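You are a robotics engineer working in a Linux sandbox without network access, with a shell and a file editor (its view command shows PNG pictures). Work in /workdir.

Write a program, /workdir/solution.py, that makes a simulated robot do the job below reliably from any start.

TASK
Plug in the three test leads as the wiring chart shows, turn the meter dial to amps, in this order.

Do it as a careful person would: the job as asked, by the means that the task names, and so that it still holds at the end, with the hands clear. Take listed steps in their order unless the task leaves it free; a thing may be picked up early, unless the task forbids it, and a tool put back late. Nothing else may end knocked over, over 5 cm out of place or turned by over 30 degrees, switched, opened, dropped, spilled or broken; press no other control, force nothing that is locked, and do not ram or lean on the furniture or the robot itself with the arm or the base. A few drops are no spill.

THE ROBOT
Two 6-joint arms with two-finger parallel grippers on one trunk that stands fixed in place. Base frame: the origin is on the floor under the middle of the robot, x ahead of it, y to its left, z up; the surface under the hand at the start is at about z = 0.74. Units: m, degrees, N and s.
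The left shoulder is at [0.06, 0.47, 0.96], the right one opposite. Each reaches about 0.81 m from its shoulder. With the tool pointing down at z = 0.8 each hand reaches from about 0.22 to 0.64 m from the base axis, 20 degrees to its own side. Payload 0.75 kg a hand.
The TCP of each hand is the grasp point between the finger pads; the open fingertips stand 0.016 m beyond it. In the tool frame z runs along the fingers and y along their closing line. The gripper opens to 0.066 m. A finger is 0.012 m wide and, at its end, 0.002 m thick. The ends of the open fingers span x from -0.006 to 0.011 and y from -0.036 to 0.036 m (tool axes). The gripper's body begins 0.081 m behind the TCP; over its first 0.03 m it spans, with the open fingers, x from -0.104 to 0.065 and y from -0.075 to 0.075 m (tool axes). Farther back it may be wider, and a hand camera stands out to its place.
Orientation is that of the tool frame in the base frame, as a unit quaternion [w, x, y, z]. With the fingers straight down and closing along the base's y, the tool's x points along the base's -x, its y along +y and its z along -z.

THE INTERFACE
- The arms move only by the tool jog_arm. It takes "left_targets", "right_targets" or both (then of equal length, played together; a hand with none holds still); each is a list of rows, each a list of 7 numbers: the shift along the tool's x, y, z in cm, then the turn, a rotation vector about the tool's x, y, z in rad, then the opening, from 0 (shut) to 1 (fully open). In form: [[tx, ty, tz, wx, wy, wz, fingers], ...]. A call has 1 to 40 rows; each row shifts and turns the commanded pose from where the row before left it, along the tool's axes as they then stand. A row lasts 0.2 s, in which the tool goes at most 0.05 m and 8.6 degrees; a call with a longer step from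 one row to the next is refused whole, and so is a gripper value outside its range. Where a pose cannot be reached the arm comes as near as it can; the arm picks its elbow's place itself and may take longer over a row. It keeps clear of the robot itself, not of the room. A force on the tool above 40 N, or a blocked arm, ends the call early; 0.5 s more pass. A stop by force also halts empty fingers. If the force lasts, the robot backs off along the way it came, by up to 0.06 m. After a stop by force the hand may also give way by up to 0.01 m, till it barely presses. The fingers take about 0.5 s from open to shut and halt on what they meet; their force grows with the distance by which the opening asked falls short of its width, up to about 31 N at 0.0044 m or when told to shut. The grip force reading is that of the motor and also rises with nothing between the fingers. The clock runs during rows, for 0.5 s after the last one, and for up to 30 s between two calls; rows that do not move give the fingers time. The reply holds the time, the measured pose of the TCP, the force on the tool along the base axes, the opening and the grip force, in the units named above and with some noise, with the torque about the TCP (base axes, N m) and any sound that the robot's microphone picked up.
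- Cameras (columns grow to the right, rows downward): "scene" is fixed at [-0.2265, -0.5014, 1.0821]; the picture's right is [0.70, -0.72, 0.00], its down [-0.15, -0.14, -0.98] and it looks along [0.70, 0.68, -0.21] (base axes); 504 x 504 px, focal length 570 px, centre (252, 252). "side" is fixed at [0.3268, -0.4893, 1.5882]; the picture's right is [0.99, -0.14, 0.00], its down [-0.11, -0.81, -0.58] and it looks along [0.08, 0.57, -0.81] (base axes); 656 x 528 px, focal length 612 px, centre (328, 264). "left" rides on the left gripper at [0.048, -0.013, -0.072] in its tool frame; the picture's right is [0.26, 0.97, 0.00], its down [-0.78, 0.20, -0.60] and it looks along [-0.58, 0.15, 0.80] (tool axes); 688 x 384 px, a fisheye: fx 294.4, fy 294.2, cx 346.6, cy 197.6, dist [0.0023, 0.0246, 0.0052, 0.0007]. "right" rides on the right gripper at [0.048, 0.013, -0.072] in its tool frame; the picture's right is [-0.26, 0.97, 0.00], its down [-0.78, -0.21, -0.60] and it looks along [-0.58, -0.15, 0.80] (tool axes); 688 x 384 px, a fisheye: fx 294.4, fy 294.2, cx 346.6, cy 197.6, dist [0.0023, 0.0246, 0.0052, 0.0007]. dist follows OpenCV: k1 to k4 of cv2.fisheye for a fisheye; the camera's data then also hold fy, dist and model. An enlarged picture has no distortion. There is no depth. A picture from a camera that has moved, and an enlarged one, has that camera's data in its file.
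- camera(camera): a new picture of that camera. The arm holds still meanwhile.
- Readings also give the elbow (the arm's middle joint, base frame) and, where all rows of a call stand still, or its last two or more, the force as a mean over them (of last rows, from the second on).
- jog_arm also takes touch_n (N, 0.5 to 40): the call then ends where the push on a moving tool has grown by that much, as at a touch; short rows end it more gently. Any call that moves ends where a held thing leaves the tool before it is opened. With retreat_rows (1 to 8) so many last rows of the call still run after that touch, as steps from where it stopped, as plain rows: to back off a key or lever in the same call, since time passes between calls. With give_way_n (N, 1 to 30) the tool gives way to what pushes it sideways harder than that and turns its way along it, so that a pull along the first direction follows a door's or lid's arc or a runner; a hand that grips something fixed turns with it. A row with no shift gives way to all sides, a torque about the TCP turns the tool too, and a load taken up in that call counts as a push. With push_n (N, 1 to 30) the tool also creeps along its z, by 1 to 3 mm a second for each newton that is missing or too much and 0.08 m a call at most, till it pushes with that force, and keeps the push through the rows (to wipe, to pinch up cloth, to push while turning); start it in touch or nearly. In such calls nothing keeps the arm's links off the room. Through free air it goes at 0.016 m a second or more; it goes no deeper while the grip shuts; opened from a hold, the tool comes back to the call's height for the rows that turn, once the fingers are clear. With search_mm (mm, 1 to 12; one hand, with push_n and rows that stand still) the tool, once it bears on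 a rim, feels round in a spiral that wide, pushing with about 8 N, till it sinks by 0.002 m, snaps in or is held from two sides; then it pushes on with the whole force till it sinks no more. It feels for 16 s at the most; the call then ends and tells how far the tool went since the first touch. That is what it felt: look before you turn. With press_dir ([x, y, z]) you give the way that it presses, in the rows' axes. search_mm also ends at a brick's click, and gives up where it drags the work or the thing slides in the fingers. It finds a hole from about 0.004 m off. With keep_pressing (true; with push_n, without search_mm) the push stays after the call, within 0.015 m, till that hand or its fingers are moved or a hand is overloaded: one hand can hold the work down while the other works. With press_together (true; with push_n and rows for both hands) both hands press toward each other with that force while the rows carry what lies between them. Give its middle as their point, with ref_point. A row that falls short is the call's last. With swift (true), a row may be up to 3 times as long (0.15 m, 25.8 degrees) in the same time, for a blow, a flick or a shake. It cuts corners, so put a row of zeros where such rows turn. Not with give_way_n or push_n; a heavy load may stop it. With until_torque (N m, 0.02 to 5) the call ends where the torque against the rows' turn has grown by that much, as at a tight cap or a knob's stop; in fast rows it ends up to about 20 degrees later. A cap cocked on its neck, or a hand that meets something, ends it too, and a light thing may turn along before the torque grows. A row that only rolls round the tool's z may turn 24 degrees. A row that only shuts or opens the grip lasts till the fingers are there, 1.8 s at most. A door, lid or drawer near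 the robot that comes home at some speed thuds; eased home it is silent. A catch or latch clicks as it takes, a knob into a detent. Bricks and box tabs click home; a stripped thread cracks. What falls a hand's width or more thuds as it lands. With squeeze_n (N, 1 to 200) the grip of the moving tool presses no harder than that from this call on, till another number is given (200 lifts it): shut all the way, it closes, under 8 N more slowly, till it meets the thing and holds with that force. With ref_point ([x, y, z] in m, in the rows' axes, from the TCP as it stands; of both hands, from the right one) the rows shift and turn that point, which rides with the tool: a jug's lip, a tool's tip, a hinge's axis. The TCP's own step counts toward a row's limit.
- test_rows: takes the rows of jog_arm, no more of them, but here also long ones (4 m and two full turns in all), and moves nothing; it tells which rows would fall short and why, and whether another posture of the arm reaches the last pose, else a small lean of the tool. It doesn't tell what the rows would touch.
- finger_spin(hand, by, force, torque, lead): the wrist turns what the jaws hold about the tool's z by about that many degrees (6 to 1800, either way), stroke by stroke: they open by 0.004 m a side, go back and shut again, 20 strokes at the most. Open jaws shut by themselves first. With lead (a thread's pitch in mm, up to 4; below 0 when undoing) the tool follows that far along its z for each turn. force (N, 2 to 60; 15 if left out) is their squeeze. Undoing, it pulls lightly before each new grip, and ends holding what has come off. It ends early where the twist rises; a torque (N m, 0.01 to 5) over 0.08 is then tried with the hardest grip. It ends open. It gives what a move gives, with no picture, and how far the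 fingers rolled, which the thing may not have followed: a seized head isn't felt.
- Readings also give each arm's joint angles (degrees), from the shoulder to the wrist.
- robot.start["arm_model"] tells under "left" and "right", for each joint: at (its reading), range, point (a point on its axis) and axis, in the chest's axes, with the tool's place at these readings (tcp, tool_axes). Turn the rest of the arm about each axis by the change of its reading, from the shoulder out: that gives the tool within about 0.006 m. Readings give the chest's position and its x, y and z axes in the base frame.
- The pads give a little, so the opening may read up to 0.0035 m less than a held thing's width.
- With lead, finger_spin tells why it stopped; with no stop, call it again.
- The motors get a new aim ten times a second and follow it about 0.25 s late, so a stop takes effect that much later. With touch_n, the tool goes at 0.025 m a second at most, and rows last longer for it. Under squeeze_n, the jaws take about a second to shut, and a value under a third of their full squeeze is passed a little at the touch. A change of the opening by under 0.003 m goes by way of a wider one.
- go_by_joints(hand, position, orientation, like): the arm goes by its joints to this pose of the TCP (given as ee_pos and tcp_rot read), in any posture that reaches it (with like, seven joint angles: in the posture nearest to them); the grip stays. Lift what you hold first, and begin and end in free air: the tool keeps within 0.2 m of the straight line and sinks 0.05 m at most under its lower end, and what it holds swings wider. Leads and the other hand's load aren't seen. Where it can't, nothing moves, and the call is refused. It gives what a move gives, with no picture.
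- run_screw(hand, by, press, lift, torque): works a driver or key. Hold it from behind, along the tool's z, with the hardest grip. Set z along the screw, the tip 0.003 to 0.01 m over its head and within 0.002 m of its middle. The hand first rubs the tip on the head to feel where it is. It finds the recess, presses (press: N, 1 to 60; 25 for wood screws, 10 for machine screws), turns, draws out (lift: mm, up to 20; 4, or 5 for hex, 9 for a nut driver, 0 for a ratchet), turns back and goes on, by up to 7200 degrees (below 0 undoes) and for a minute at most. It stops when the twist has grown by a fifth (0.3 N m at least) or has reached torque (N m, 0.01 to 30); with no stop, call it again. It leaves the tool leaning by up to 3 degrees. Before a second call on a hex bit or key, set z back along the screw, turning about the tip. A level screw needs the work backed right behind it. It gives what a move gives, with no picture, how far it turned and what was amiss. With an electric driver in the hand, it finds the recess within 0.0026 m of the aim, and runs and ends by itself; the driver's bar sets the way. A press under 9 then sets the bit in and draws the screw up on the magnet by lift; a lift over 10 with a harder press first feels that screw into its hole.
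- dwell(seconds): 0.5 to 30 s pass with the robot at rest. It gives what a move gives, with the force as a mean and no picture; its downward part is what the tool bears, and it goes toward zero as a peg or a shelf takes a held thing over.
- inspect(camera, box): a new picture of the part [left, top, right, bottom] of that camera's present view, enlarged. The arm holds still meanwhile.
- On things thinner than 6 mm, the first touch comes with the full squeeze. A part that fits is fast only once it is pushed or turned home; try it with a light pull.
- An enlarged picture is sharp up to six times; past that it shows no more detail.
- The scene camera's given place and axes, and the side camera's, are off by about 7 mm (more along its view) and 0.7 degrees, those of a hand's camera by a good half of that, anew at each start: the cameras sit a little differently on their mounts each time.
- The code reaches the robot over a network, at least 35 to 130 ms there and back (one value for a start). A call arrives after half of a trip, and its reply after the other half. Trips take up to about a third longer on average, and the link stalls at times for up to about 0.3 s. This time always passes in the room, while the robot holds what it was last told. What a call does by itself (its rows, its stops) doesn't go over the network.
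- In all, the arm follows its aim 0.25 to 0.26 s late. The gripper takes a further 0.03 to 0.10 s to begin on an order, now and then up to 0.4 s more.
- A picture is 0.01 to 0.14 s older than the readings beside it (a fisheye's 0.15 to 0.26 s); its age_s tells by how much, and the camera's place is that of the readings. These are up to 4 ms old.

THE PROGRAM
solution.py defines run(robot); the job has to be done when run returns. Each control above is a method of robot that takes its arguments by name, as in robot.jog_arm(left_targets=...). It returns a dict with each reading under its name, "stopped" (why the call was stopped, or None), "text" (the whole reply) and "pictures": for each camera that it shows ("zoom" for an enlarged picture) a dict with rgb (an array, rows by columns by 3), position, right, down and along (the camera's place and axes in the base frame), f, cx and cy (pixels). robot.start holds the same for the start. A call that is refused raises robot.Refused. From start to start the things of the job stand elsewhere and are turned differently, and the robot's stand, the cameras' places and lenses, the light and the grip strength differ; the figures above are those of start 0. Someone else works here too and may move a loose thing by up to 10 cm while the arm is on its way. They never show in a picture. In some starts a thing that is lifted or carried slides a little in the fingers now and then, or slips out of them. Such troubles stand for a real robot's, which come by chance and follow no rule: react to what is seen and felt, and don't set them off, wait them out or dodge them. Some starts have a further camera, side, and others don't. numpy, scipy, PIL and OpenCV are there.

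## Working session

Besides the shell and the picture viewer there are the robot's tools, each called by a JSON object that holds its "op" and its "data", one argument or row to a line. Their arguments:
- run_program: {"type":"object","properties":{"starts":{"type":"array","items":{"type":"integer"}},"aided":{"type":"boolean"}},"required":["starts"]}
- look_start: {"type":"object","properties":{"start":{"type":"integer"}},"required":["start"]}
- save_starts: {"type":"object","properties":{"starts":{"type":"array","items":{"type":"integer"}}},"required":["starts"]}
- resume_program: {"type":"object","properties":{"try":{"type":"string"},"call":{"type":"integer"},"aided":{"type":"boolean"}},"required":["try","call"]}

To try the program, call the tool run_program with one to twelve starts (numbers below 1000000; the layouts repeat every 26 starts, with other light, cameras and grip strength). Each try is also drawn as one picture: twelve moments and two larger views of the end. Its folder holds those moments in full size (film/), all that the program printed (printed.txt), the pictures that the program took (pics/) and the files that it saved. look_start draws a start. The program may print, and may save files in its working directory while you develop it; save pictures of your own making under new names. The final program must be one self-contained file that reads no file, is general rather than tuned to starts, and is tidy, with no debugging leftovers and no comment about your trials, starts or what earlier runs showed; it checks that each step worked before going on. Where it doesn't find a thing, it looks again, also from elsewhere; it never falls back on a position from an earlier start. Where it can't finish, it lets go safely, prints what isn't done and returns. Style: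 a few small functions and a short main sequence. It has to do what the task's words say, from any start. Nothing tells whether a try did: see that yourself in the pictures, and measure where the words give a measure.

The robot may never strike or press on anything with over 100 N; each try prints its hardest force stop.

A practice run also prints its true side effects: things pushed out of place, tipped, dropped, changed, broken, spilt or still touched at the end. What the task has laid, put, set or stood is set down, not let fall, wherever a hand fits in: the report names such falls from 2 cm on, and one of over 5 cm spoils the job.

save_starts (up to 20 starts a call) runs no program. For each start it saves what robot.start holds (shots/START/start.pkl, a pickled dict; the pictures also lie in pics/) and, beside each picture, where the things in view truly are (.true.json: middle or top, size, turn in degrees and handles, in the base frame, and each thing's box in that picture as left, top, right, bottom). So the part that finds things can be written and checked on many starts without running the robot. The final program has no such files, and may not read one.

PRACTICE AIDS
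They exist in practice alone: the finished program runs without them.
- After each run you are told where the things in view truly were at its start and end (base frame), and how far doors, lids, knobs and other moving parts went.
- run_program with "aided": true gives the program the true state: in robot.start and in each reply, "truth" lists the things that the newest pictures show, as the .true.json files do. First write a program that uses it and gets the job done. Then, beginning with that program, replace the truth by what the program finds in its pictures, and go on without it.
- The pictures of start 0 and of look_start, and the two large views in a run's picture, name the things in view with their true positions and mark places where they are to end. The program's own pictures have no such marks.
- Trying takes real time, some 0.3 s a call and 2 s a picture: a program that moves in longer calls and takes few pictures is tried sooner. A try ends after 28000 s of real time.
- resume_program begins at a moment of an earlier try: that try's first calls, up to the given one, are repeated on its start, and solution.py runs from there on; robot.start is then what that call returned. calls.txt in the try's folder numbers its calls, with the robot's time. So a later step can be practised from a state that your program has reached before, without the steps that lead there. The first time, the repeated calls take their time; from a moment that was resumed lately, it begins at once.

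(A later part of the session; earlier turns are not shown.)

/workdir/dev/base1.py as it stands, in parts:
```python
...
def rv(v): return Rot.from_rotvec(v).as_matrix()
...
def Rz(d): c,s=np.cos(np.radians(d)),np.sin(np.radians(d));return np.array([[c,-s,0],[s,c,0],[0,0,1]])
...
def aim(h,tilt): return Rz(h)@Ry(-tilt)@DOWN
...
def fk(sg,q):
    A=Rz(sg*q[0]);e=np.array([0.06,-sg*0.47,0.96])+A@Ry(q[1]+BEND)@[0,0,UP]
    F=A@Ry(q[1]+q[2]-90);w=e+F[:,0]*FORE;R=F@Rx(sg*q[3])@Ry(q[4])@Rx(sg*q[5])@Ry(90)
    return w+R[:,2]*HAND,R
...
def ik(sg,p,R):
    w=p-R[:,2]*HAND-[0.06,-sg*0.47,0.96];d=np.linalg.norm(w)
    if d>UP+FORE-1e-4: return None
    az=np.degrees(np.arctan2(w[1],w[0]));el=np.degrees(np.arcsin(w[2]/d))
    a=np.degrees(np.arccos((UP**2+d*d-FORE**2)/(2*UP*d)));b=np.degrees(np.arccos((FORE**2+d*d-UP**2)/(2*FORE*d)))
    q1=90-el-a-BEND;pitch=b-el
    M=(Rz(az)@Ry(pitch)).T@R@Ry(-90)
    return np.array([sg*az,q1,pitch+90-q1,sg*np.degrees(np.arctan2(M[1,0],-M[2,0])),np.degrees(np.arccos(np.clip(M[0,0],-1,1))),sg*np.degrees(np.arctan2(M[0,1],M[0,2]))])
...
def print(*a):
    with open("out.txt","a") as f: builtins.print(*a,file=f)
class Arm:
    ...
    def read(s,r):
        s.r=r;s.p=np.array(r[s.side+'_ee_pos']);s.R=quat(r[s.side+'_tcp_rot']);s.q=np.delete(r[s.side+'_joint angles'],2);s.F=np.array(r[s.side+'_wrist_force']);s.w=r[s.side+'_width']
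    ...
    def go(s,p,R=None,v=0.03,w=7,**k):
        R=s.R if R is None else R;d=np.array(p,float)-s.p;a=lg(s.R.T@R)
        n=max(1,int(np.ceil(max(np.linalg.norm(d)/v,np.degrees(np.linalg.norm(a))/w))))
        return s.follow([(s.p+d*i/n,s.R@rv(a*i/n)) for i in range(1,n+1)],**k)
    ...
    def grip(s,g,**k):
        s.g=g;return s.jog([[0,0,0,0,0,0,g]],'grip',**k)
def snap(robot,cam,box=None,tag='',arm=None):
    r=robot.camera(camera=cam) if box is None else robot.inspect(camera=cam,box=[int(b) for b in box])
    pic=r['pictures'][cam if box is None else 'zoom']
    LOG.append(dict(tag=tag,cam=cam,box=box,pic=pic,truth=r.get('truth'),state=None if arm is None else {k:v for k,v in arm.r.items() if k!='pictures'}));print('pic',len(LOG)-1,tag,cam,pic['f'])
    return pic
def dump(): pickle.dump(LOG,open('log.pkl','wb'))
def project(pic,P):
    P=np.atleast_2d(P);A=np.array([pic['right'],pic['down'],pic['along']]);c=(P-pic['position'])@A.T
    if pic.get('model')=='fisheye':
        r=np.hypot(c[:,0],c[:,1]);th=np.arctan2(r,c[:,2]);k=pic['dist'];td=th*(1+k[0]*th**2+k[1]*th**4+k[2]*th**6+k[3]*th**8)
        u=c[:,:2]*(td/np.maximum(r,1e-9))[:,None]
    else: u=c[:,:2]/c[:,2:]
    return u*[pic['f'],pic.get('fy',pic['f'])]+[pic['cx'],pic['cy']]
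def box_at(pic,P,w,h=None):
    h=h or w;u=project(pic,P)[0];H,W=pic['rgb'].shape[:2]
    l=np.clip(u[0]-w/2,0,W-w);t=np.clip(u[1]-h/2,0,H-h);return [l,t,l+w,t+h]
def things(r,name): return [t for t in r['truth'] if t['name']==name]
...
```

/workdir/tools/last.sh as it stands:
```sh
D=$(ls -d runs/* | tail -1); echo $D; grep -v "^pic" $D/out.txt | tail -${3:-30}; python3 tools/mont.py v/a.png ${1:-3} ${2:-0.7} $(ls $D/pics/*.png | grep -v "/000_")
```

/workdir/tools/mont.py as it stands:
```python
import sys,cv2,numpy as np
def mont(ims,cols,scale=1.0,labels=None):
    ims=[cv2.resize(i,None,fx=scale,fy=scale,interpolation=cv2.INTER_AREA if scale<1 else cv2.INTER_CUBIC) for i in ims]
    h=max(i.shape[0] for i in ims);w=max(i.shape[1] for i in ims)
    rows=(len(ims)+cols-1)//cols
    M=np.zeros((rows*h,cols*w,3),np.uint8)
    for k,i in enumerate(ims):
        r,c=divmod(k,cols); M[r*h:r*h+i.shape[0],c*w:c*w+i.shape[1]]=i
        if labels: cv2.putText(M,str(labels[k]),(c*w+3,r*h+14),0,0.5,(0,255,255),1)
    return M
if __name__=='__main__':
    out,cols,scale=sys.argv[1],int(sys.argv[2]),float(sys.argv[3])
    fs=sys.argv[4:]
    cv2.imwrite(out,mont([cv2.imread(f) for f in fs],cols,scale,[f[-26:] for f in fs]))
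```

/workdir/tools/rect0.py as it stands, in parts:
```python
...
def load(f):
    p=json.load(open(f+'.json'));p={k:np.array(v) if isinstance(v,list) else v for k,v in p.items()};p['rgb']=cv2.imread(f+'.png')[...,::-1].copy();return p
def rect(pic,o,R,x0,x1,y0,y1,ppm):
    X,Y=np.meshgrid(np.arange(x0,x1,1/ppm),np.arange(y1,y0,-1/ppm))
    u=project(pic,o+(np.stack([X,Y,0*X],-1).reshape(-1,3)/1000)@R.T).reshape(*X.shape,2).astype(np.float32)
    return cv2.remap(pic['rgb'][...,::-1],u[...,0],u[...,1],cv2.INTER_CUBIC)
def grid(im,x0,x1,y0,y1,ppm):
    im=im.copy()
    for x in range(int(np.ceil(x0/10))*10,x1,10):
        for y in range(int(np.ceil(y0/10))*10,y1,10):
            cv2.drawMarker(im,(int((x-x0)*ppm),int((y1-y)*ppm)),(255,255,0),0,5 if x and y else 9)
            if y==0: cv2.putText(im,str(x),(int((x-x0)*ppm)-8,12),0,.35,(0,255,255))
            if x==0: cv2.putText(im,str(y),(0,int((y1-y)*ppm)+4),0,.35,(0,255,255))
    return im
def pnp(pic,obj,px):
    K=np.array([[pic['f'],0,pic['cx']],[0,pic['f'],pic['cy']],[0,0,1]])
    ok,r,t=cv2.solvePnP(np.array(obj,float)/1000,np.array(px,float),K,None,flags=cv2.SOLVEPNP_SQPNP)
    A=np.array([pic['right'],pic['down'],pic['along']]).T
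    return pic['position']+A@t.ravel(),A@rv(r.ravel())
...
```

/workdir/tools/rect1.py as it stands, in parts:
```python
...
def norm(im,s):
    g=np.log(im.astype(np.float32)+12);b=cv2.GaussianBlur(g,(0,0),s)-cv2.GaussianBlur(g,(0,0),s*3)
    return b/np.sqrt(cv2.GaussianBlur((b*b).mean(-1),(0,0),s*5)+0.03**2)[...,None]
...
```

```bash
cd /workdir; cat > tools/rect2.py <<'E'
from rect1 import *
out,T,E=pickle.load(open('dev/al0.pkl','rb'))
ims=[]
for n in T:
    e=E[n][:4]+(10,)
    use={'meter':[0,1,2],'jig':[0,1,2],'supply':[0,1,2]}[n]
    vs=[v for v in out if v[0]==n]
    A=np.mean([rect(vs[i][1],vs[i][2],vs[i][3],*e).astype(float) for i in use],0).astype(np.uint8)
    cv2.imwrite(f'dev/face_{n}.png',A)
    g=A.max(-1).astype(float)
    if n=='supply':
        g=A.min(-1).astype(float);bg=cv2.morphologyEx(cv2.blur(g,(9,9)),cv2.MORPH_CLOSE,np.ones((3,901)));m=g<bg*0.62
    else: m=g>(np.median(g)+np.percentile(g,99))/2
    k,lab,st,ce=cv2.connectedComponentsWithStats(m.astype(np.uint8))
    print(n)
    for s in st[1:]:
        if s[4]>600 and not (n=='jig' and -10<e[3]-s[1]/10<42):
            x0=e[0]+(s[0]-.5)/10;y1=e[3]-(s[1]-.5)/10
            print(f'  x {x0:.1f}..{x0+s[2]/10:.1f} y {y1-s[3]/10:.1f}..{y1:.1f} c {x0+s[2]/20:.2f},{y1-s[3]/20:.2f}',end=';')
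    print()
    ims.append(cv2.resize(A,None,fx=.4,fy=.4,interpolation=cv2.INTER_AREA))
e=(-40,40,-45,45,7)
ims.append(grid(rect(load(P+'025_zoom'),np.array([0.301,-0.157,0.746]),Rz(0),*e),*e))
cv2.imwrite('v/a.png',np.hstack([cv2.copyMakeBorder(i,0,704-i.shape[0],0,0,0) for i in ims]))
E
python3 tools/rect2.py
```

```text
meter
  x -44.0..44.0 y -88.0..88.0 c -0.05,0.05;  x -32.5..-19.7 y 74.8..81.8 c -26.15,78.35;  x -19.4..-14.5 y 74.8..81.8 c -16.90,78.30;  x -5.2..-1.0 y 74.8..81.8 c -3.10,78.30;  x -13.9..-5.9 y 74.9..80.2 c -9.85,77.50;  x -32.9..32.7 y 39.1..71.3 c -0.05,55.25;  x -7.5..6.9 y 22.8..27.8 c -0.35,25.25;  x -26.4..-18.0 y 9.7..19.0 c -22.25,14.30;  x 17.6..25.8 y 9.8..18.8 c 21.70,14.25;  x -32.8..-24.4 y -14.2..-8.8 c -28.60,-11.55;  x -38.6..-33.0 y -14.6..-9.0 c -35.85,-11.85;  x -29.6..-22.9 y -55.4..-48.2 c -26.30,-51.80;  x 22.7..29.1 y -55.4..-48.2 c 25.85,-51.80;  x -9.5..-4.1 y -54.8..-48.8 c -6.75,-51.85;  x -3.8..2.2 y -54.8..-48.8 c -0.80,-51.75;  x 2.8..8.7 y -54.7..-48.9 c 5.70,-51.85;  x -34.5..-17.7 y -76.4..-59.6 c -26.15,-67.95;  x 17.5..34.4 y -76.5..-59.6 c 26.00,-68.00;
jig
  x -37.0..-31.4 y 49.1..55.5 c -34.15,52.25;  x -30.6..-24.3 y 49.0..55.5 c -27.50,52.20;  x -23.8..-17.9 y 49.0..55.4 c -20.85,52.15;  x -17.1..-11.5 y 49.1..55.4 c -14.35,52.20;  x 3.5..8.7 y 49.0..55.4 c 6.15,52.15;  x 9.4..14.7 y 48.8..55.4 c 12.00,52.05;  x 30.5..36.6 y 48.8..55.4 c 33.60,52.05;  x -10.6..-5.0 y 49.0..55.2 c -7.85,52.10;  x -2.2..3.2 y 49.0..55.2 c 0.45,52.10;  x 15.0..20.4 y 48.9..55.2 c 17.65,52.05;  x 23.0..27.3 y 48.9..55.2 c 25.10,52.05;  x 28.3..29.7 y 48.9..55.1 c 29.05,52.00;  x 11.5..28.4 y -50.5..-33.7 c 19.90,-42.05;  x -40.9..-34.0 y -40.8..-37.5 c -37.40,-39.10;  x 33.0..40.5 y -45.2..-37.5 c 36.80,-41.35;  x -23.4..-17.2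 y -44.8..-38.7 c -20.35,-41.70;
supply
  x -44.4..-38.8 y 129.1..135.2 c -41.55,132.10;  x -20.1..-18.9 y 128.9..135.2 c -19.55,132.10;  x -5.4..0.0 y 128.8..134.9 c -2.65,131.90;  x 0.8..6.5 y 128.6..134.9 c 3.60,131.80;  x 9.4..14.7 y 128.5..134.9 c 12.00,131.75;  x 15.5..20.9 y 128.5..134.8 c 18.15,131.70;  x 21.8..26.8 y 128.7..134.8 c 24.35,131.70;  x 27.7..32.7 y 128.6..134.8 c 30.15,131.65;  x 33.5..38.1 y 128.6..134.8 c 35.85,131.65;  x 37.8..43.0 y 128.5..134.8 c 40.45,131.70;  x -37.9..-31.4 y 129.1..133.8 c -34.60,131.40;  x -30.2..-25.9 y 127.2..133.8 c -28.10,130.50;  x -25.2..-21.1 y 129.0..133.7 c -23.15,131.30;  x -18.2..-13.8 y 129.0..133.6 c -16.00,131.25;  x -13.1..-8.5 y 128.8..133.7 c -10.85,131.20;  x -45.5..44.8 y 78.3..122.2 c -0.35,100.30;  x -32.1..-19.2 y 59.7..73.2 c -25.70,66.40;  x 17.5..30.5 y 58.7..72.3 c 23.95,65.55;  x -40.0..-23.1 y 31.2..48.5 c -31.60,39.80;  x -9.4..7.9 y 30.3..47.8 c -0.70,39.10;  x 21.8..39.2 y 29.6..47.2 c 30.50,38.40;  x -34.5..-29.2 y 36.8..42.0 c -31.80,39.35;  x -3.5..2.0 y 36.0..41.3 c -0.80,38.70;  x 27.7..33.3 y 35.3..40.5 c 30.45,37.95;  x -35.2..-28.2 y 23.1..26.8 c -31.75,24.95;  x 26.5..34.4 y 17.1..25.2 c 30.50,21.15;  x -9.5..-4.0 y 18.6..24.5 c -6.80,21.50;  x -3.0..1.9 y 18.4..24.2 c -0.60,21.30;  x 3.0..8.1 y 18.4..24.2 c 5.50,21.25;  x -50.5..-8.3 y 1.0..2.4 c -29.45,1.75;
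```

View /workdir/v/a.png

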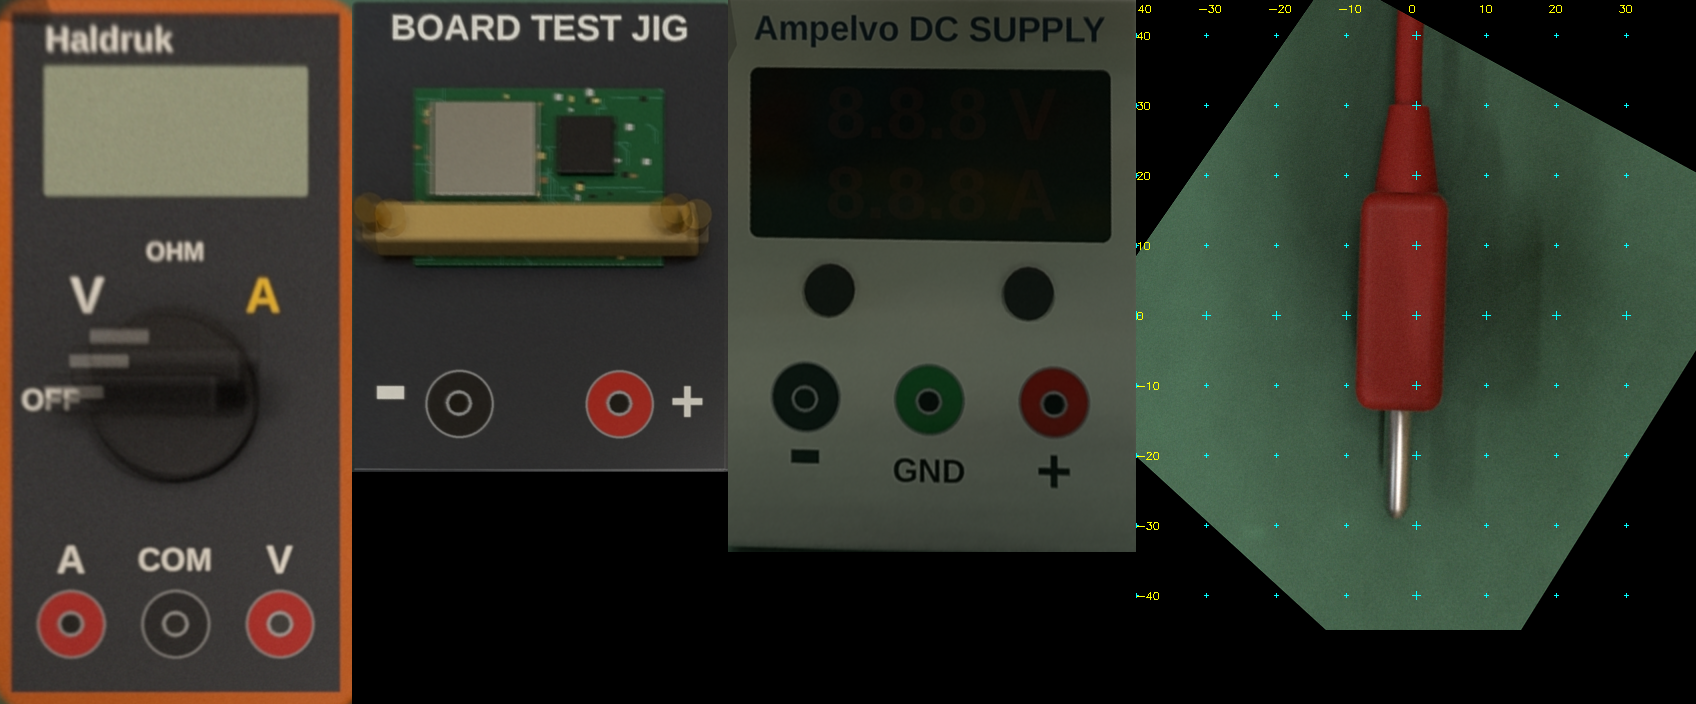

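```bash
cd /workdir; cat > tools/rect3.py <<'E'
from rect1 import *
out,T,E=pickle.load(open('dev/al0.pkl','rb'))
e=E['supply'];vs=[v for v in out if v[0]=='supply']
p=load('runs/003_start0/pics/026_zoom')
o,R=pnp(p,[[-52,0,0],[52,0,0],[52,140,0],[-52,140,0]],(np.array([[1719,266],[1491,183],[1361,535],[1676,604]])-[1238,0])/0.9);vs.append(('s',p,o,R))
G=np.array([[x,y,0] for x in(-31.7,0,30.45) for y in (20,39,80,125)],float)
t=norm(T['supply'],1.5).mean(-1);obs=[]
for _,pic,o,R in vs:
    I=norm(rect(pic,o,R,*e),1.5).mean(-1);m=np.zeros(t.shape,np.uint8);m[10:-30,12:-40]=1
    cc,H=cv2.findTransformECC(t,I,np.eye(3,dtype=np.float32),cv2.MOTION_HOMOGRAPHY,(3,100,1e-7),m,1)
    g=cv2.perspectiveTransform(np.c_[(G[:,0]-e[0])*4,(e[3]-G[:,1])*4][None],H)[0]
    obs.append(project(pic,o+np.c_[g[:,0]/4+e[0],e[3]-g[:,1]/4,0*g[:,0]]@R.T/1000));print(cc)
def Hm(x): return np.r_[x[:8],0].reshape(3,3)*[[1e-2,1e-2,1],[1e-2,1e-2,1],[1e-4,1e-4,1]]+np.eye(3)
def ap(H,P): return cv2.perspectiveTransform(np.array(P,float)[None,:,:2].copy(),H)[0]
def res(x):
    g=np.c_[ap(Hm(x),G),np.zeros(len(G))]/1000;r=[(ap(Hm(x),[[-31.8,39.4],[30.45,38.0]])-[[-30,38],[30,38]]).ravel()*100]
    for i,(_,pic,o,R) in enumerate(vs):
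        y=x[8+6*i:14+6*i];r.append((project(pic,o+y[:3]/1000+g@(R@rv(y[3:]/100)).T)-obs[i]).ravel())
    return np.concatenate(r)
s=least_squares(res,np.zeros(8+6*len(vs)));print(np.std(s.fun));H=Hm(s.x)
e2=(-56,56,-6,146,10)
A=np.mean([rect(pic,o+s.x[8+6*i:11+6*i]/1000,R@rv(s.x[11+6*i:14+6*i]/100),*e2).astype(float) for i,(_,pic,o,R) in enumerate(vs)],0).astype(np.uint8)
cv2.imwrite('dev/face_supply.png',A);e=e2
g=A.min(-1).astype(float);bg=cv2.morphologyEx(cv2.blur(g,(9,9)),cv2.MORPH_CLOSE,np.ones((3,901)));m=g<bg*0.62
k,lab,st,ce=cv2.connectedComponentsWithStats(m.astype(np.uint8))
for s in st[1:]:
    if s[4]>600:
        x0=e[0]+(s[0]-.5)/10;y1=e[3]-(s[1]-.5)/10
        print(f'x {x0:.1f}..{x0+s[2]/10:.1f} y {y1-s[3]/10:.1f}..{y1:.1f}',end='; ')
print();print(A[:140:5,500:600,1].mean(1).round());print(A[-140::5,500:600,1].mean(1).round());print(A[1300:1400,:100:5,2].mean(0).round());print(A[1300:1400,-100::5,2].mean(0).round())
E
python3 tools/rect3.py
cat >> dev/base1.py <<'E'
PLAY=np.array([0.3,2.0,0.7,0.5,0.5,0.5])
class SArm(Arm):
    u=np.zeros(6)
    def jog(s,rows,tag='',**k):
        q0=ik(s.sg,s.p,s.R);p,R=s.p,s.R
        for r in rows: p=p+R@np.array(r[:3])/100;R=R@rv(r[3:6])
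        r=super().jog(rows,tag,**k)
        q1=ik(s.sg,s.p,s.R);qc=ik(s.sg,p,R)
        s.u=np.clip(s.u+qc-q1,-PLAY/2,PLAY/2) if qc is not None else s.u
        s.u=np.where(np.abs(q1-q0)>0.4,np.sign(q1-q0)*PLAY/2,s.u)
        return r
    def settle(s,p,R,tol=0.0007,n=6):
        qt=ik(s.sg,np.array(p),R)
        for i in range(n):
            q=ik(s.sg,s.p,s.R);d=qt-q
            print('  err',(s.p-p)*1000,d.round(2))
            if np.linalg.norm(s.p-p)<tol: break
            d=d+np.where(np.abs(d)>0.08,np.sign(d)*PLAY/2-s.u,0)
            s.go(*fk(s.sg,q+d),v=0.015)
def plug_truth(robot,col,near):
    for cam in('scene','side','left','right'):
        r=robot.camera(camera=cam)
        P=[t for t in things(r,col+' banana plug') if np.linalg.norm(np.array(t['centre'])-near)<0.06]
        if P: 
            c=np.array(P[0]['centre']);print(P[0],things(r,col+' test lead'),things(r,'bench supply'));return c
E
cat dev/base1.py - > solution.py <<'E'
def run(robot):
    R=SArm(robot,'right');sc=snap(robot,'scene');sd=snap(robot,'side')
    def shots(a,tag):
        snap(robot,'scene',box_at(sc,a.p+[0,0.01,-.03],84),tag,a);snap(robot,'side',box_at(sd,a.p+[0,0.01,-.03],110,88),tag,a)
    try:
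        s=np.array([0.591,-0.089,0.776])+Rz(-102)@[-.026,-.068,0]
        Ri=aim(-100,-45)
        for i in range(2):
            c=plug_truth(robot,'red',R.p)
            R.settle(R.p+s+[0,0,0.035]-c,Ri)
        c=plug_truth(robot,'red',R.p)
        shots(R,'hover')
        R.jog([[0,0,0,0,0,0,0]]*10,push_n=15,search_mm=5,press_dir=list(R.R.T@[0,0,-1]))
        c=plug_truth(robot,'red',R.p)
        shots(R,'in')
    finally: dump()
E
```

```text
0.875516016854285
0.871239617022327
0.8830155116241816
0.9999999876860522
0.00436747810927023
x -56.0..-12.6 y 134.2..146.1; x 50.3..55.9 y 2.8..134.3; x -18.5..-17.3 y 124.0..130.1; x -42.1..-36.6 y 124.0..129.8; x 2.0..7.5 y 123.7..129.8; x -4.0..1.3 y 123.9..129.7; x 10.3..15.4 y 123.7..129.7; x 16.2..21.4 y 123.7..129.7; x 22.5..27.3 y 123.7..129.6; x 28.0..32.9 y 123.7..129.6; x 33.7..38.1 y 123.7..129.6; x 37.8..42.9 y 123.7..129.7; x -35.8..-29.4 y 124.0..128.6; x -28.4..-24.1 y 122.2..128.4; x -23.4..-19.2 y 123.8..128.4; x -16.5..-12.0 y 123.9..128.3; x -11.5..-7.0 y 123.7..128.4; x -43.4..44.2 y 76.0..117.3; x -56.0..-49.9 y 3.5..117.2; x -30.4..-17.8 y 57.7..70.5; x 18.0..30.3 y 57.5..70.2; x -38.0..-21.5 y 30.3..46.7; x -8.1..8.6 y 30.1..46.7; x 21.8..38.5 y 29.9..46.5; x -32.6..-27.4 y 35.5..40.5; x -2.5..2.7 y 35.5..40.5; x 27.5..32.7 y 35.4..40.5; x -33.5..-26.6 y 22.8..26.0; x 26.2..33.8 y 18.3..26.0; x -8.5..-3.2 y 18.9..24.5; x -2.1..2.6 y 18.8..24.3; x 3.5..8.4 y 18.8..24.3; x -46.1..4.6 y 1.6..2.4; 
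[ 82.  82.  82.  82.  82.  82.  78.  77.  77.  79.  81.  81.  81.  81.  81.  80.  80.  80.  82.  77.  76.  74.  64. 124.  93.  72.  67.  66.]
[69. 69. 68. 67. 67. 67. 67. 65. 64. 61. 55. 39. 19. 20. 20. 21. 22. 23. 24. 26. 28. 31. 35. 39. 41. 43. 45. 46.]
[47. 47. 47. 46. 46. 45. 45. 45. 45. 45. 44. 28. 64. 69. 70. 70. 70. 69. 69. 69.]
[68. 68. 68. 68. 68. 69. 69. 71. 81. 52. 30. 34. 39. 39. 40. 41. 41. 41. 41. 42.]
```

{"op": "resume_program", "data": {
  "try": "007_start0",
  "call": 14,
  "aided": true
}}

```text
start 0: the program ran to its end; ended at 50 s after 16 calls; force stops 0; side effects: red plug b is still touched; picture: runs/009_start0/film.png
truly, at the start (base frame, m): red test lead middle [0.312, 0.105, 0.743]; red banana plug middle [0.323, 0.367, 0.746], turned -87.0 degrees; red banana plug middle [0.301, -0.157, 0.746], turned -109.0 degrees; yellow test lead middle [0.389, 0.172, 0.743]; yellow banana plug middle [0.388, 0.369, 0.746], turned -72.0 degrees; yellow banana plug middle [0.391, -0.025, 0.746], turned -103.0 degrees; black test lead middle [0.432, 0.073, 0.743]; black banana plug middle [0.468, 0.288, 0.746], turned 102.0 degrees; black banana plug middle [0.367, -0.134, 0.746], turned 59.0 degrees; meter dial middle [0.58, -0.086, 0.782], turned to 0.0 degrees (shut 0.0, open 135.0); bench supply middle [0.59, 0.278, 0.81], turned -96.0 degrees; test jig middle [0.567, 0.085, 0.759], turned -103.0 degrees; teal microscope camera middle [0.353, 0.448, 0.759], turned -84.0 degrees; orange multimeter middle [0.591, -0.089, 0.758], turned -102.0 degrees; rubber eye cup middle [0.422, 0.472, 0.747], turned -90.0 degrees; eyepiece middle [0.488, 0.472, 0.764], turned -90.0 degrees
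truly, at the end (base frame, m): red test lead middle [0.446, 0.111, 0.786]; red banana plug middle [0.328, 0.326, 0.746], turned 15.0 degrees; red banana plug middle [0.535, -0.049, 0.804], turned -103.0 degrees; yellow test lead middle [0.389, 0.172, 0.743]; yellow banana plug middle [0.388, 0.369, 0.746], turned -72.0 degrees; yellow banana plug middle [0.391, -0.025, 0.746], turned -103.0 degrees; black test lead middle [0.432, 0.073, 0.743]; black banana plug middle [0.468, 0.288, 0.746], turned 102.0 degrees; black banana plug middle [0.367, -0.134, 0.746], turned 59.0 degrees; meter dial middle [0.58, -0.086, 0.782], turned to 0.0 degrees (shut 0.0, open 135.0); orange multimeter middle [0.591, -0.089, 0.758], turned -102.0 degrees; test jig middle [0.567, 0.085, 0.759], turned -103.0 degrees; teal microscope camera middle [0.353, 0.448, 0.759], turned -84.0 degrees; wiring chart middle [0.825, 0.083, 0.873], turned -89.0 degrees; rubber eye cup middle [0.422, 0.472, 0.747], turned -90.0 degrees; red column knob middle [0.353, 0.517, 0.748], turned -90.0 degrees
truly, parts that move: meter dial turns from 0 (shut) to 135 (open) degrees: 0 at the start, 0 to 0 on the way, 0 at the end
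```

```bash
cd /workdir; sed -i 's/pics\/\*.png/pics\/*${4:-zoom}*png/' tools/last.sh; bash tools/last.sh 4 0.7
```

```text
runs/009_start0
{'name': 'red banana plug', 'centre': [0.535, -0.051, 0.844], 'size': [0.012, 0.012, 0.058], 'yaw': -100.0, 'tilt': 2, 'foot_top_z': [0.815, 0.873]} [{'name': 'red test lead', 'centre': [0.444, 0.112, 0.802], 'corners': [[0.535, -0.052, 0.871], [0.334, 0.299, 0.746], [0.334, 0.299, 0.746], [0.535, -0.052, 0.875]], 'top_z': 0.894}] []
  err [ 5.1083 -1.5698 33.    ] [ 0.47  3.27  0.19  1.81 -1.48 -2.2 ]
 r t=26.4 rt=1.8 p=[ 0.5249 -0.0583  0.8075] q=[31.9 49.  73.8 56.6 38.5 92. ] F=[-8.5 -5.7  5.7] w=0.0109 gf=30.9 stop=None []
  err [ 0.1083  1.5302 -6.5   ] [-0.29 -0.79  0.38  0.3   0.66 -0.56]
 r t=27.4 rt=1.3 p=[ 0.5235 -0.0605  0.8084] q=[31.5 49.  73.8 57.  39.8 91.4] F=[ 7.2  5.5 -6. ] w=0.0109 gf=31.3 stop=None []
  err [-1.2917 -0.6698 -5.6   ] [ 0.13 -0.71  0.28 -0.18 -0.57  0.25]
 r t=28.2 rt=1.1 p=[ 0.525  -0.0603  0.8102] q=[31.6 48.6 74.  56.6 38.9 91.8] F=[16.6  8.4 -6.8] w=0.0109 gf=31.3 stop=None []
  err [ 0.2083 -0.4698 -3.8   ] [-0.05 -0.34 -0.01  0.1   0.39 -0.11]
 r t=29.0 rt=1.4 p=[ 0.5231 -0.0594  0.8132] q=[31.7 48.2 74.2 56.6 39.4 91.8] F=[10.2  6.8 -8.4] w=0.0109 gf=31.5 stop=None []
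  err [-1.6917  0.4302 -0.8   ] [-0.08 -0.06  0.06  0.34 -0.34 -0.22]
 r t=29.8 rt=1.1 p=[ 0.5248 -0.06    0.8142] q=[31.6 48.2 74.2 56.9 39.2 91.5] F=[10.8  6.7 -7.3] w=0.0109 gf=31.1 stop=None []
  err [ 0.0083 -0.1698  0.2   ] [-0.02  0.1  -0.16 -0.03  0.19  0.09]
{'name': 'red banana plug', 'centre': [0.53, -0.049, 0.811], 'size': [0.012, 0.012, 0.058], 'yaw': -100.0, 'tilt': 1, 'foot_top_z': [0.782, 0.84]} [{'name': 'red test lead', 'centre': [0.449, 0.115, 0.785], 'corners': [[0.531, -0.05, 0.838], [0.334, 0.299, 0.746], [0.334, 0.299, 0.746], [0.531, -0.05, 0.843]], 'top_z': 0.862}] []
  err [0.1083 0.4302 0.    ] [-0.07  0.01 -0.01  0.02  0.19 -0.02]
{'name': 'red banana plug', 'centre': [0.531, -0.049, 0.811], 'size': [0.012, 0.012, 0.058], 'yaw': -100.0, 'tilt': 1, 'foot_top_z': [0.782, 0.84]} [{'name': 'red test lead', 'centre': [0.449, 0.115, 0.785], 'corners': [[0.531, -0.05, 0.838], [0.334, 0.299, 0.746], [0.334, 0.299, 0.746], [0.531, -0.05, 0.843]], 'top_z': 0.863}] []
 r t=49.5 rt=31.0 p=[ 0.5287 -0.0602  0.803 ] q=[31.4 48.7 78.4 70.6 34.  76.6] F=[12.4  3.3 13.4] w=0.0109 gf=31.2 stop=None ['the right tool went since the first touch: [-0.0014, -0.0032, -0.0039]']
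{'name': 'red banana plug', 'centre': [0.535, -0.049, 0.804], 'size': [0.012, 0.012, 0.058], 'yaw': -103.0, 'tilt': 14, 'foot_top_z': [0.774, 0.834]} [{'name': 'red test lead', 'centre': [0.446, 0.111, 0.786], 'corners': [[0.532, -0.055, 0.83], [0.334, 0.299, 0.746], [0.334, 0.299, 0.746], [0.53, -0.057, 0.843]], 'top_z': 0.858}] []
```

View /workdir/v/a.png

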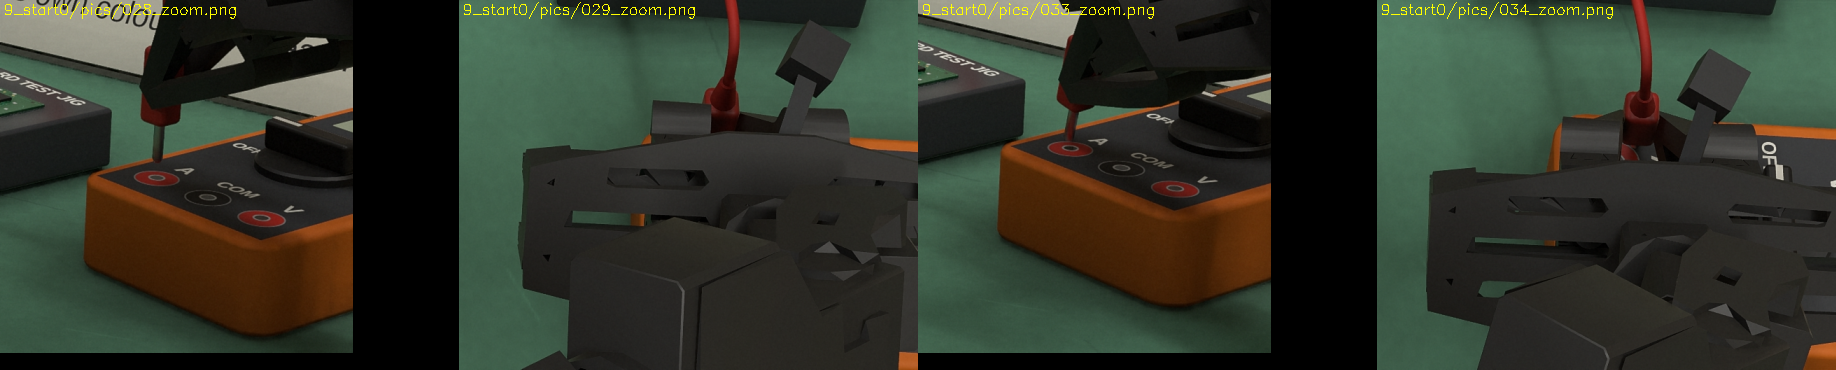

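```bash
cd /workdir; python3 - <<'E'
s=open('dev/base1.py').read()
s=s.replace("print(P[0],things(r,col+' test lead'),things(r,'bench supply'))","print('   TRUE',P[0]['centre'],P[0]['tilt'],P[0]['foot_top_z'],[(t['centre'],t['yaw']) for t in things(r,'bench supply')+things(r,'orange multimeter')])")
open('dev/base1.py','w').write(s)
E
cat dev/base1.py - > solution.py <<'E'
def run(robot):
    R=SArm(robot,'right');sc=snap(robot,'scene');sd=snap(robot,'side');R.u=PLAY/2*[0,1,0,0,0,0]
    def shots(a,tag):
        snap(robot,'scene',box_at(sc,a.p+[0,-0.04,0],170),tag,a)
    try:
        s=np.array([0.591,-0.089,0.776])+Rz(-102)@[-.026,-.068,0]
        Ri=aim(-100,-45)
        for h in (0.042,0.035):
            c=plug_truth(robot,'red',R.p)
            t=R.p+s+[0,0,h]-c
            R.settle(t,Ri)
        c=plug_truth(robot,'red',R.p)
        shots(R,'hover')
        for i in range(16):
            R.go(R.p+[0,0,-0.003]);c=plug_truth(robot,'red',R.p)
            if R.F[2]>30:break
        shots(R,'in')
        R.grip(0.3);c=plug_truth(robot,'red',R.p)
        shots(R,'in')
    finally: dump()
E
```

```text
(no output)
```

{"op": "resume_program", "data": {
  "try": "007_start0",
  "call": 14,
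  "aided": true
}}

```text
start 0: the program ran to its end; ended at 48 s after 50 calls; force stops 0; side effects: red plug b is still touched; picture: runs/010_start0/film.png
truly, at the start (base frame, m): red test lead middle [0.312, 0.105, 0.743]; red banana plug middle [0.323, 0.367, 0.746], turned -87.0 degrees; red banana plug middle [0.301, -0.157, 0.746], turned -109.0 degrees; yellow test lead middle [0.389, 0.172, 0.743]; yellow banana plug middle [0.388, 0.369, 0.746], turned -72.0 degrees; yellow banana plug middle [0.391, -0.025, 0.746], turned -103.0 degrees; black test lead middle [0.432, 0.073, 0.743]; black banana plug middle [0.468, 0.288, 0.746], turned 102.0 degrees; black banana plug middle [0.367, -0.134, 0.746], turned 59.0 degrees; meter dial middle [0.58, -0.086, 0.782], turned to 0.0 degrees (shut 0.0, open 135.0); bench supply middle [0.59, 0.278, 0.81], turned -96.0 degrees; test jig middle [0.567, 0.085, 0.759], turned -103.0 degrees; teal microscope camera middle [0.353, 0.448, 0.759], turned -84.0 degrees; orange multimeter middle [0.591, -0.089, 0.758], turned -102.0 degrees; rubber eye cup middle [0.422, 0.472, 0.747], turned -90.0 degrees; eyepiece middle [0.488, 0.472, 0.764], turned -90.0 degrees
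truly, at the end (base frame, m): red test lead middle [0.454, 0.124, 0.774]; red banana plug middle [0.328, 0.326, 0.746], turned -150.0 degrees; red banana plug middle [0.538, -0.055, 0.801], turned -92.0 degrees; yellow test lead middle [0.389, 0.172, 0.743]; yellow banana plug middle [0.388, 0.369, 0.746], turned -73.0 degrees; yellow banana plug middle [0.391, -0.025, 0.746], turned -100.0 degrees; black test lead middle [0.432, 0.073, 0.743]; black banana plug middle [0.468, 0.288, 0.746], turned 102.0 degrees; black banana plug middle [0.367, -0.134, 0.746], turned 59.0 degrees; meter dial middle [0.58, -0.086, 0.782], turned to 0.0 degrees (shut 0.0, open 135.0); orange multimeter middle [0.591, -0.089, 0.758], turned -102.0 degrees; test jig middle [0.567, 0.085, 0.759], turned -103.0 degrees; teal microscope camera middle [0.353, 0.448, 0.759], turned -84.0 degrees; wiring chart middle [0.825, 0.083, 0.873], turned -89.0 degrees; rubber eye cup middle [0.422, 0.472, 0.747], turned -90.0 degrees; red column knob middle [0.353, 0.517, 0.748], turned -90.0 degrees
truly, parts that move: meter dial turns from 0 (shut) to 135 (open) degrees: 0 at the start, 0 to 0 on the way, 0 at the end
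```

```bash
cd /workdir; bash tools/last.sh 4 0.9 50 | cut -c1-170 | sed 's/\[(\[0.59, 0.278, 0.81\], -96.0), //'
```

```text
runs/010_start0
 r t=26.8 rt=1.3 p=[ 0.5243 -0.0596  0.8206] q=[31.6 47.6 73.9 55.7 39.9 93.1] F=[-1.1  0.6  2.7] w=0.0109 gf=31.3 stop=None []
  err [-0.4917  0.2302 -0.4   ] [-0.02 -0.1   0.18  0.24 -0.26 -0.34]
   TRUE [0.529, -0.05, 0.817] 1 [0.788, 0.846] [([0.591, -0.089, 0.758], -102.0)]
  err [-0.8917 -0.5698  6.    ] [ 0.04  0.75 -0.1   0.81 -0.62 -1.04]
 r t=27.8 rt=1.7 p=[ 0.5258 -0.0604  0.8131] q=[31.6 48.4 73.8 56.3 39.2 92.3] F=[-12.3  -8.7   4.8] w=0.0109 gf=31.3 stop=None []
  err [ 0.6083 -1.3698 -1.5   ] [ 0.09 -0.08 -0.08  0.14  0.14 -0.26]
 r t=28.6 rt=1.5 p=[ 0.5255 -0.0585  0.8141] q=[31.7 48.4 73.7 56.8 39.2 91.7] F=[-7.6 -4.5  1.9] w=0.0109 gf=31.5 stop=None []
  err [ 0.3083  0.5302 -0.5   ] [-0.02 -0.1   0.   -0.37  0.18  0.43]
 r t=29.6 rt=1.5 p=[ 0.5247 -0.0591  0.8131] q=[31.8 48.4 73.7 56.1 39.3 92.6] F=[ 0.2  0.3 -5.9] w=0.0109 gf=31.1 stop=None []
  err [-0.4917 -0.0698 -1.5   ] [-0.09 -0.11  0.1   0.58  0.01 -0.78]
 r t=30.4 rt=1.0 p=[ 0.5238 -0.0583  0.8143] q=[31.7 48.4 73.7 56.6 39.7 91.7] F=[ 5.3  4.2 -5.1] w=0.0109 gf=30.9 stop=None []
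  err [-1.3917  0.7302 -0.3   ] [-0.05 -0.09  0.14  0.09 -0.43  0.03]
 r t=31.1 rt=1.3 p=[ 0.5268 -0.0592  0.8144] q=[31.6 48.4 73.8 56.9 38.9 91.3] F=[15.1  8.9 -6.9] w=0.0109 gf=31.2 stop=None []
  err [ 1.6083 -0.1698 -0.2   ] [ 0.05 -0.06 -0.03 -0.39  0.42  0.62]
 r t=31.9 rt=1.5 p=[ 0.5247 -0.0598  0.8131] q=[31.6 48.3 74.  56.5 39.3 92. ] F=[ 9.5  6.4 -6.8] w=0.0109 gf=30.9 stop=None []
   TRUE [0.53, -0.049, 0.81] 1 [0.78, 0.839] [([0.591, -0.089, 0.758], -102.0)]
 r t=32.9 rt=1.1 p=[ 0.5246 -0.0598  0.8133] q=[31.6 48.3 74.  56.6 39.3 91.8] F=[12.4  8.3 -5.2] w=0.0109 gf=31.2 stop=None []
   TRUE [0.53, -0.049, 0.81] 1 [0.781, 0.839] [([0.591, -0.089, 0.758], -102.0)]
 r t=33.7 rt=1.1 p=[ 0.5245 -0.0597  0.8135] q=[31.6 48.3 74.  56.8 39.3 91.6] F=[ 5.   2.4 -3.3] w=0.0109 gf=31.0 stop=None []
   TRUE [0.53, -0.049, 0.81] 1 [0.781, 0.839] [([0.591, -0.089, 0.758], -102.0)]
 r t=34.6 rt=1.4 p=[ 0.5249 -0.0592  0.8143] q=[31.6 48.3 74.  57.2 39.2 91.1] F=[ 3.   1.  -0.4] w=0.0109 gf=31.2 stop=None []
   TRUE [0.53, -0.049, 0.811] 1 [0.782, 0.84] [([0.591, -0.089, 0.758], -102.0)]
 r t=35.5 rt=1.3 p=[ 0.5256 -0.0589  0.8147] q=[31.6 48.3 74.  57.5 39.  90.7] F=[ 2.9  1.5 -0.1] w=0.0109 gf=30.9 stop=None []
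   TRUE [0.531, -0.048, 0.811] 1 [0.782, 0.841] [([0.591, -0.089, 0.758], -102.0)]
 r t=36.4 rt=1.6 p=[ 0.5264 -0.0583  0.8153] q=[31.6 48.3 74.1 58.  38.8 90.2] F=[3.3 0.6 1.9] w=0.0109 gf=31.2 stop=None []
   TRUE [0.532, -0.048, 0.812] 1 [0.783, 0.841] [([0.591, -0.089, 0.758], -102.0)]
 r t=37.2 rt=1.0 p=[ 0.5266 -0.0583  0.8153] q=[31.6 48.3 74.1 58.1 38.8 90. ] F=[-4.8 -2.9  3.8] w=0.0109 gf=31.5 stop=None []
   TRUE [0.532, -0.048, 0.812] 1 [0.783, 0.841] [([0.591, -0.089, 0.758], -102.0)]
 r t=38.1 rt=1.3 p=[ 0.5272 -0.0579  0.8155] q=[31.6 48.3 74.1 58.6 38.6 89.3] F=[-5.1 -1.8  3.5] w=0.0109 gf=31.0 stop=None []
   TRUE [0.533, -0.047, 0.812] 2 [0.783, 0.841] [([0.591, -0.089, 0.758], -102.0)]
 r t=39.0 rt=1.8 p=[ 0.5275 -0.0576  0.8137] q=[31.6 48.6 74.1 59.  38.4 88.8] F=[-0.5 -0.4  3.6] w=0.0109 gf=31.1 stop=None []
   TRUE [0.533, -0.047, 0.81] 2 [0.781, 0.84] [([0.591, -0.089, 0.758], -102.0)]
 r t=39.9 rt=1.3 p=[ 0.5275 -0.0578  0.8102] q=[31.6 49.  74.1 59.4 38.1 88.4] F=[-1.7 -1.7  4.7] w=0.0109 gf=31.0 stop=None []
   TRUE [0.533, -0.047, 0.806] 2 [0.777, 0.836] [([0.591, -0.089, 0.758], -102.0)]
 r t=40.8 rt=1.6 p=[ 0.5276 -0.0575  0.808 ] q=[31.6 49.2 74.1 59.8 38.  87.9] F=[-2.3 -1.6  4.7] w=0.0109 gf=31.3 stop=None []
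   TRUE [0.533, -0.047, 0.805] 2 [0.776, 0.834] [([0.591, -0.089, 0.758], -102.0)]
 r t=41.8 rt=1.0 p=[ 0.5277 -0.0575  0.8077] q=[31.6 49.3 74.1 60.  37.9 87.7] F=[-7.7 -5.8  8. ] w=0.0109 gf=31.7 stop=None []
   TRUE [0.533, -0.047, 0.805] 2 [0.775, 0.834] [([0.591, -0.089, 0.758], -102.0)]
 r t=42.6 rt=1.0 p=[ 0.528  -0.0573  0.8075] q=[31.5 49.4 74.1 60.4 37.9 87.4] F=[-10.5  -9.3  10.8] w=0.0109 gf=31.5 stop=None []
   TRUE [0.534, -0.047, 0.805] 2 [0.775, 0.834] [([0.591, -0.089, 0.758], -102.0)]
 r t=43.6 rt=1.2 p=[ 0.5287 -0.0572  0.8073] q=[31.5 49.5 74.1 61.  37.9 86.8] F=[-9.8 -9.  12.8] w=0.0109 gf=30.9 stop=None []
   TRUE [0.534, -0.047, 0.805] 1 [0.775, 0.834] [([0.591, -0.089, 0.758], -102.0)]
 r t=44.5 rt=1.3 p=[ 0.529  -0.0567  0.8071] q=[31.5 49.6 74.  61.5 37.9 86.5] F=[-14.4 -11.6  15.8] w=0.0109 gf=31.0 stop=None []
   TRUE [0.534, -0.046, 0.805] 1 [0.776, 0.834] [([0.591, -0.089, 0.758], -102.0)]
 r t=45.3 rt=1.3 p=[ 0.5291 -0.056   0.8068] q=[31.5 49.7 74.  62.1 37.8 86.1] F=[-13.8 -10.2  17.2] w=0.0109 gf=30.7 stop=None []
   TRUE [0.535, -0.045, 0.805] 1 [0.775, 0.834] [([0.591, -0.089, 0.758], -102.0)]
 r t=46.2 rt=1.6 p=[ 0.5294 -0.0551  0.8066] q=[31.5 49.8 74.  62.7 37.7 85.5] F=[-15.5 -11.8  19.2] w=0.0109 gf=30.8 stop=None []
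   TRUE [0.535, -0.045, 0.805] 2 [0.775, 0.834] [([0.591, -0.089, 0.758], -102.0)]
grip r t=47.4 rt=2.1 p=[ 0.5278 -0.0584  0.7888] q=[31.5 51.4 74.  62.2 36.9 85.1] F=[-2.1 -2.   4.1] w=0.0198 gf=0.0 stop=None []
   TRUE [0.538, -0.055, 0.801] 31 [0.773, 0.83] [([0.591, -0.089, 0.758], -102.0)]
```

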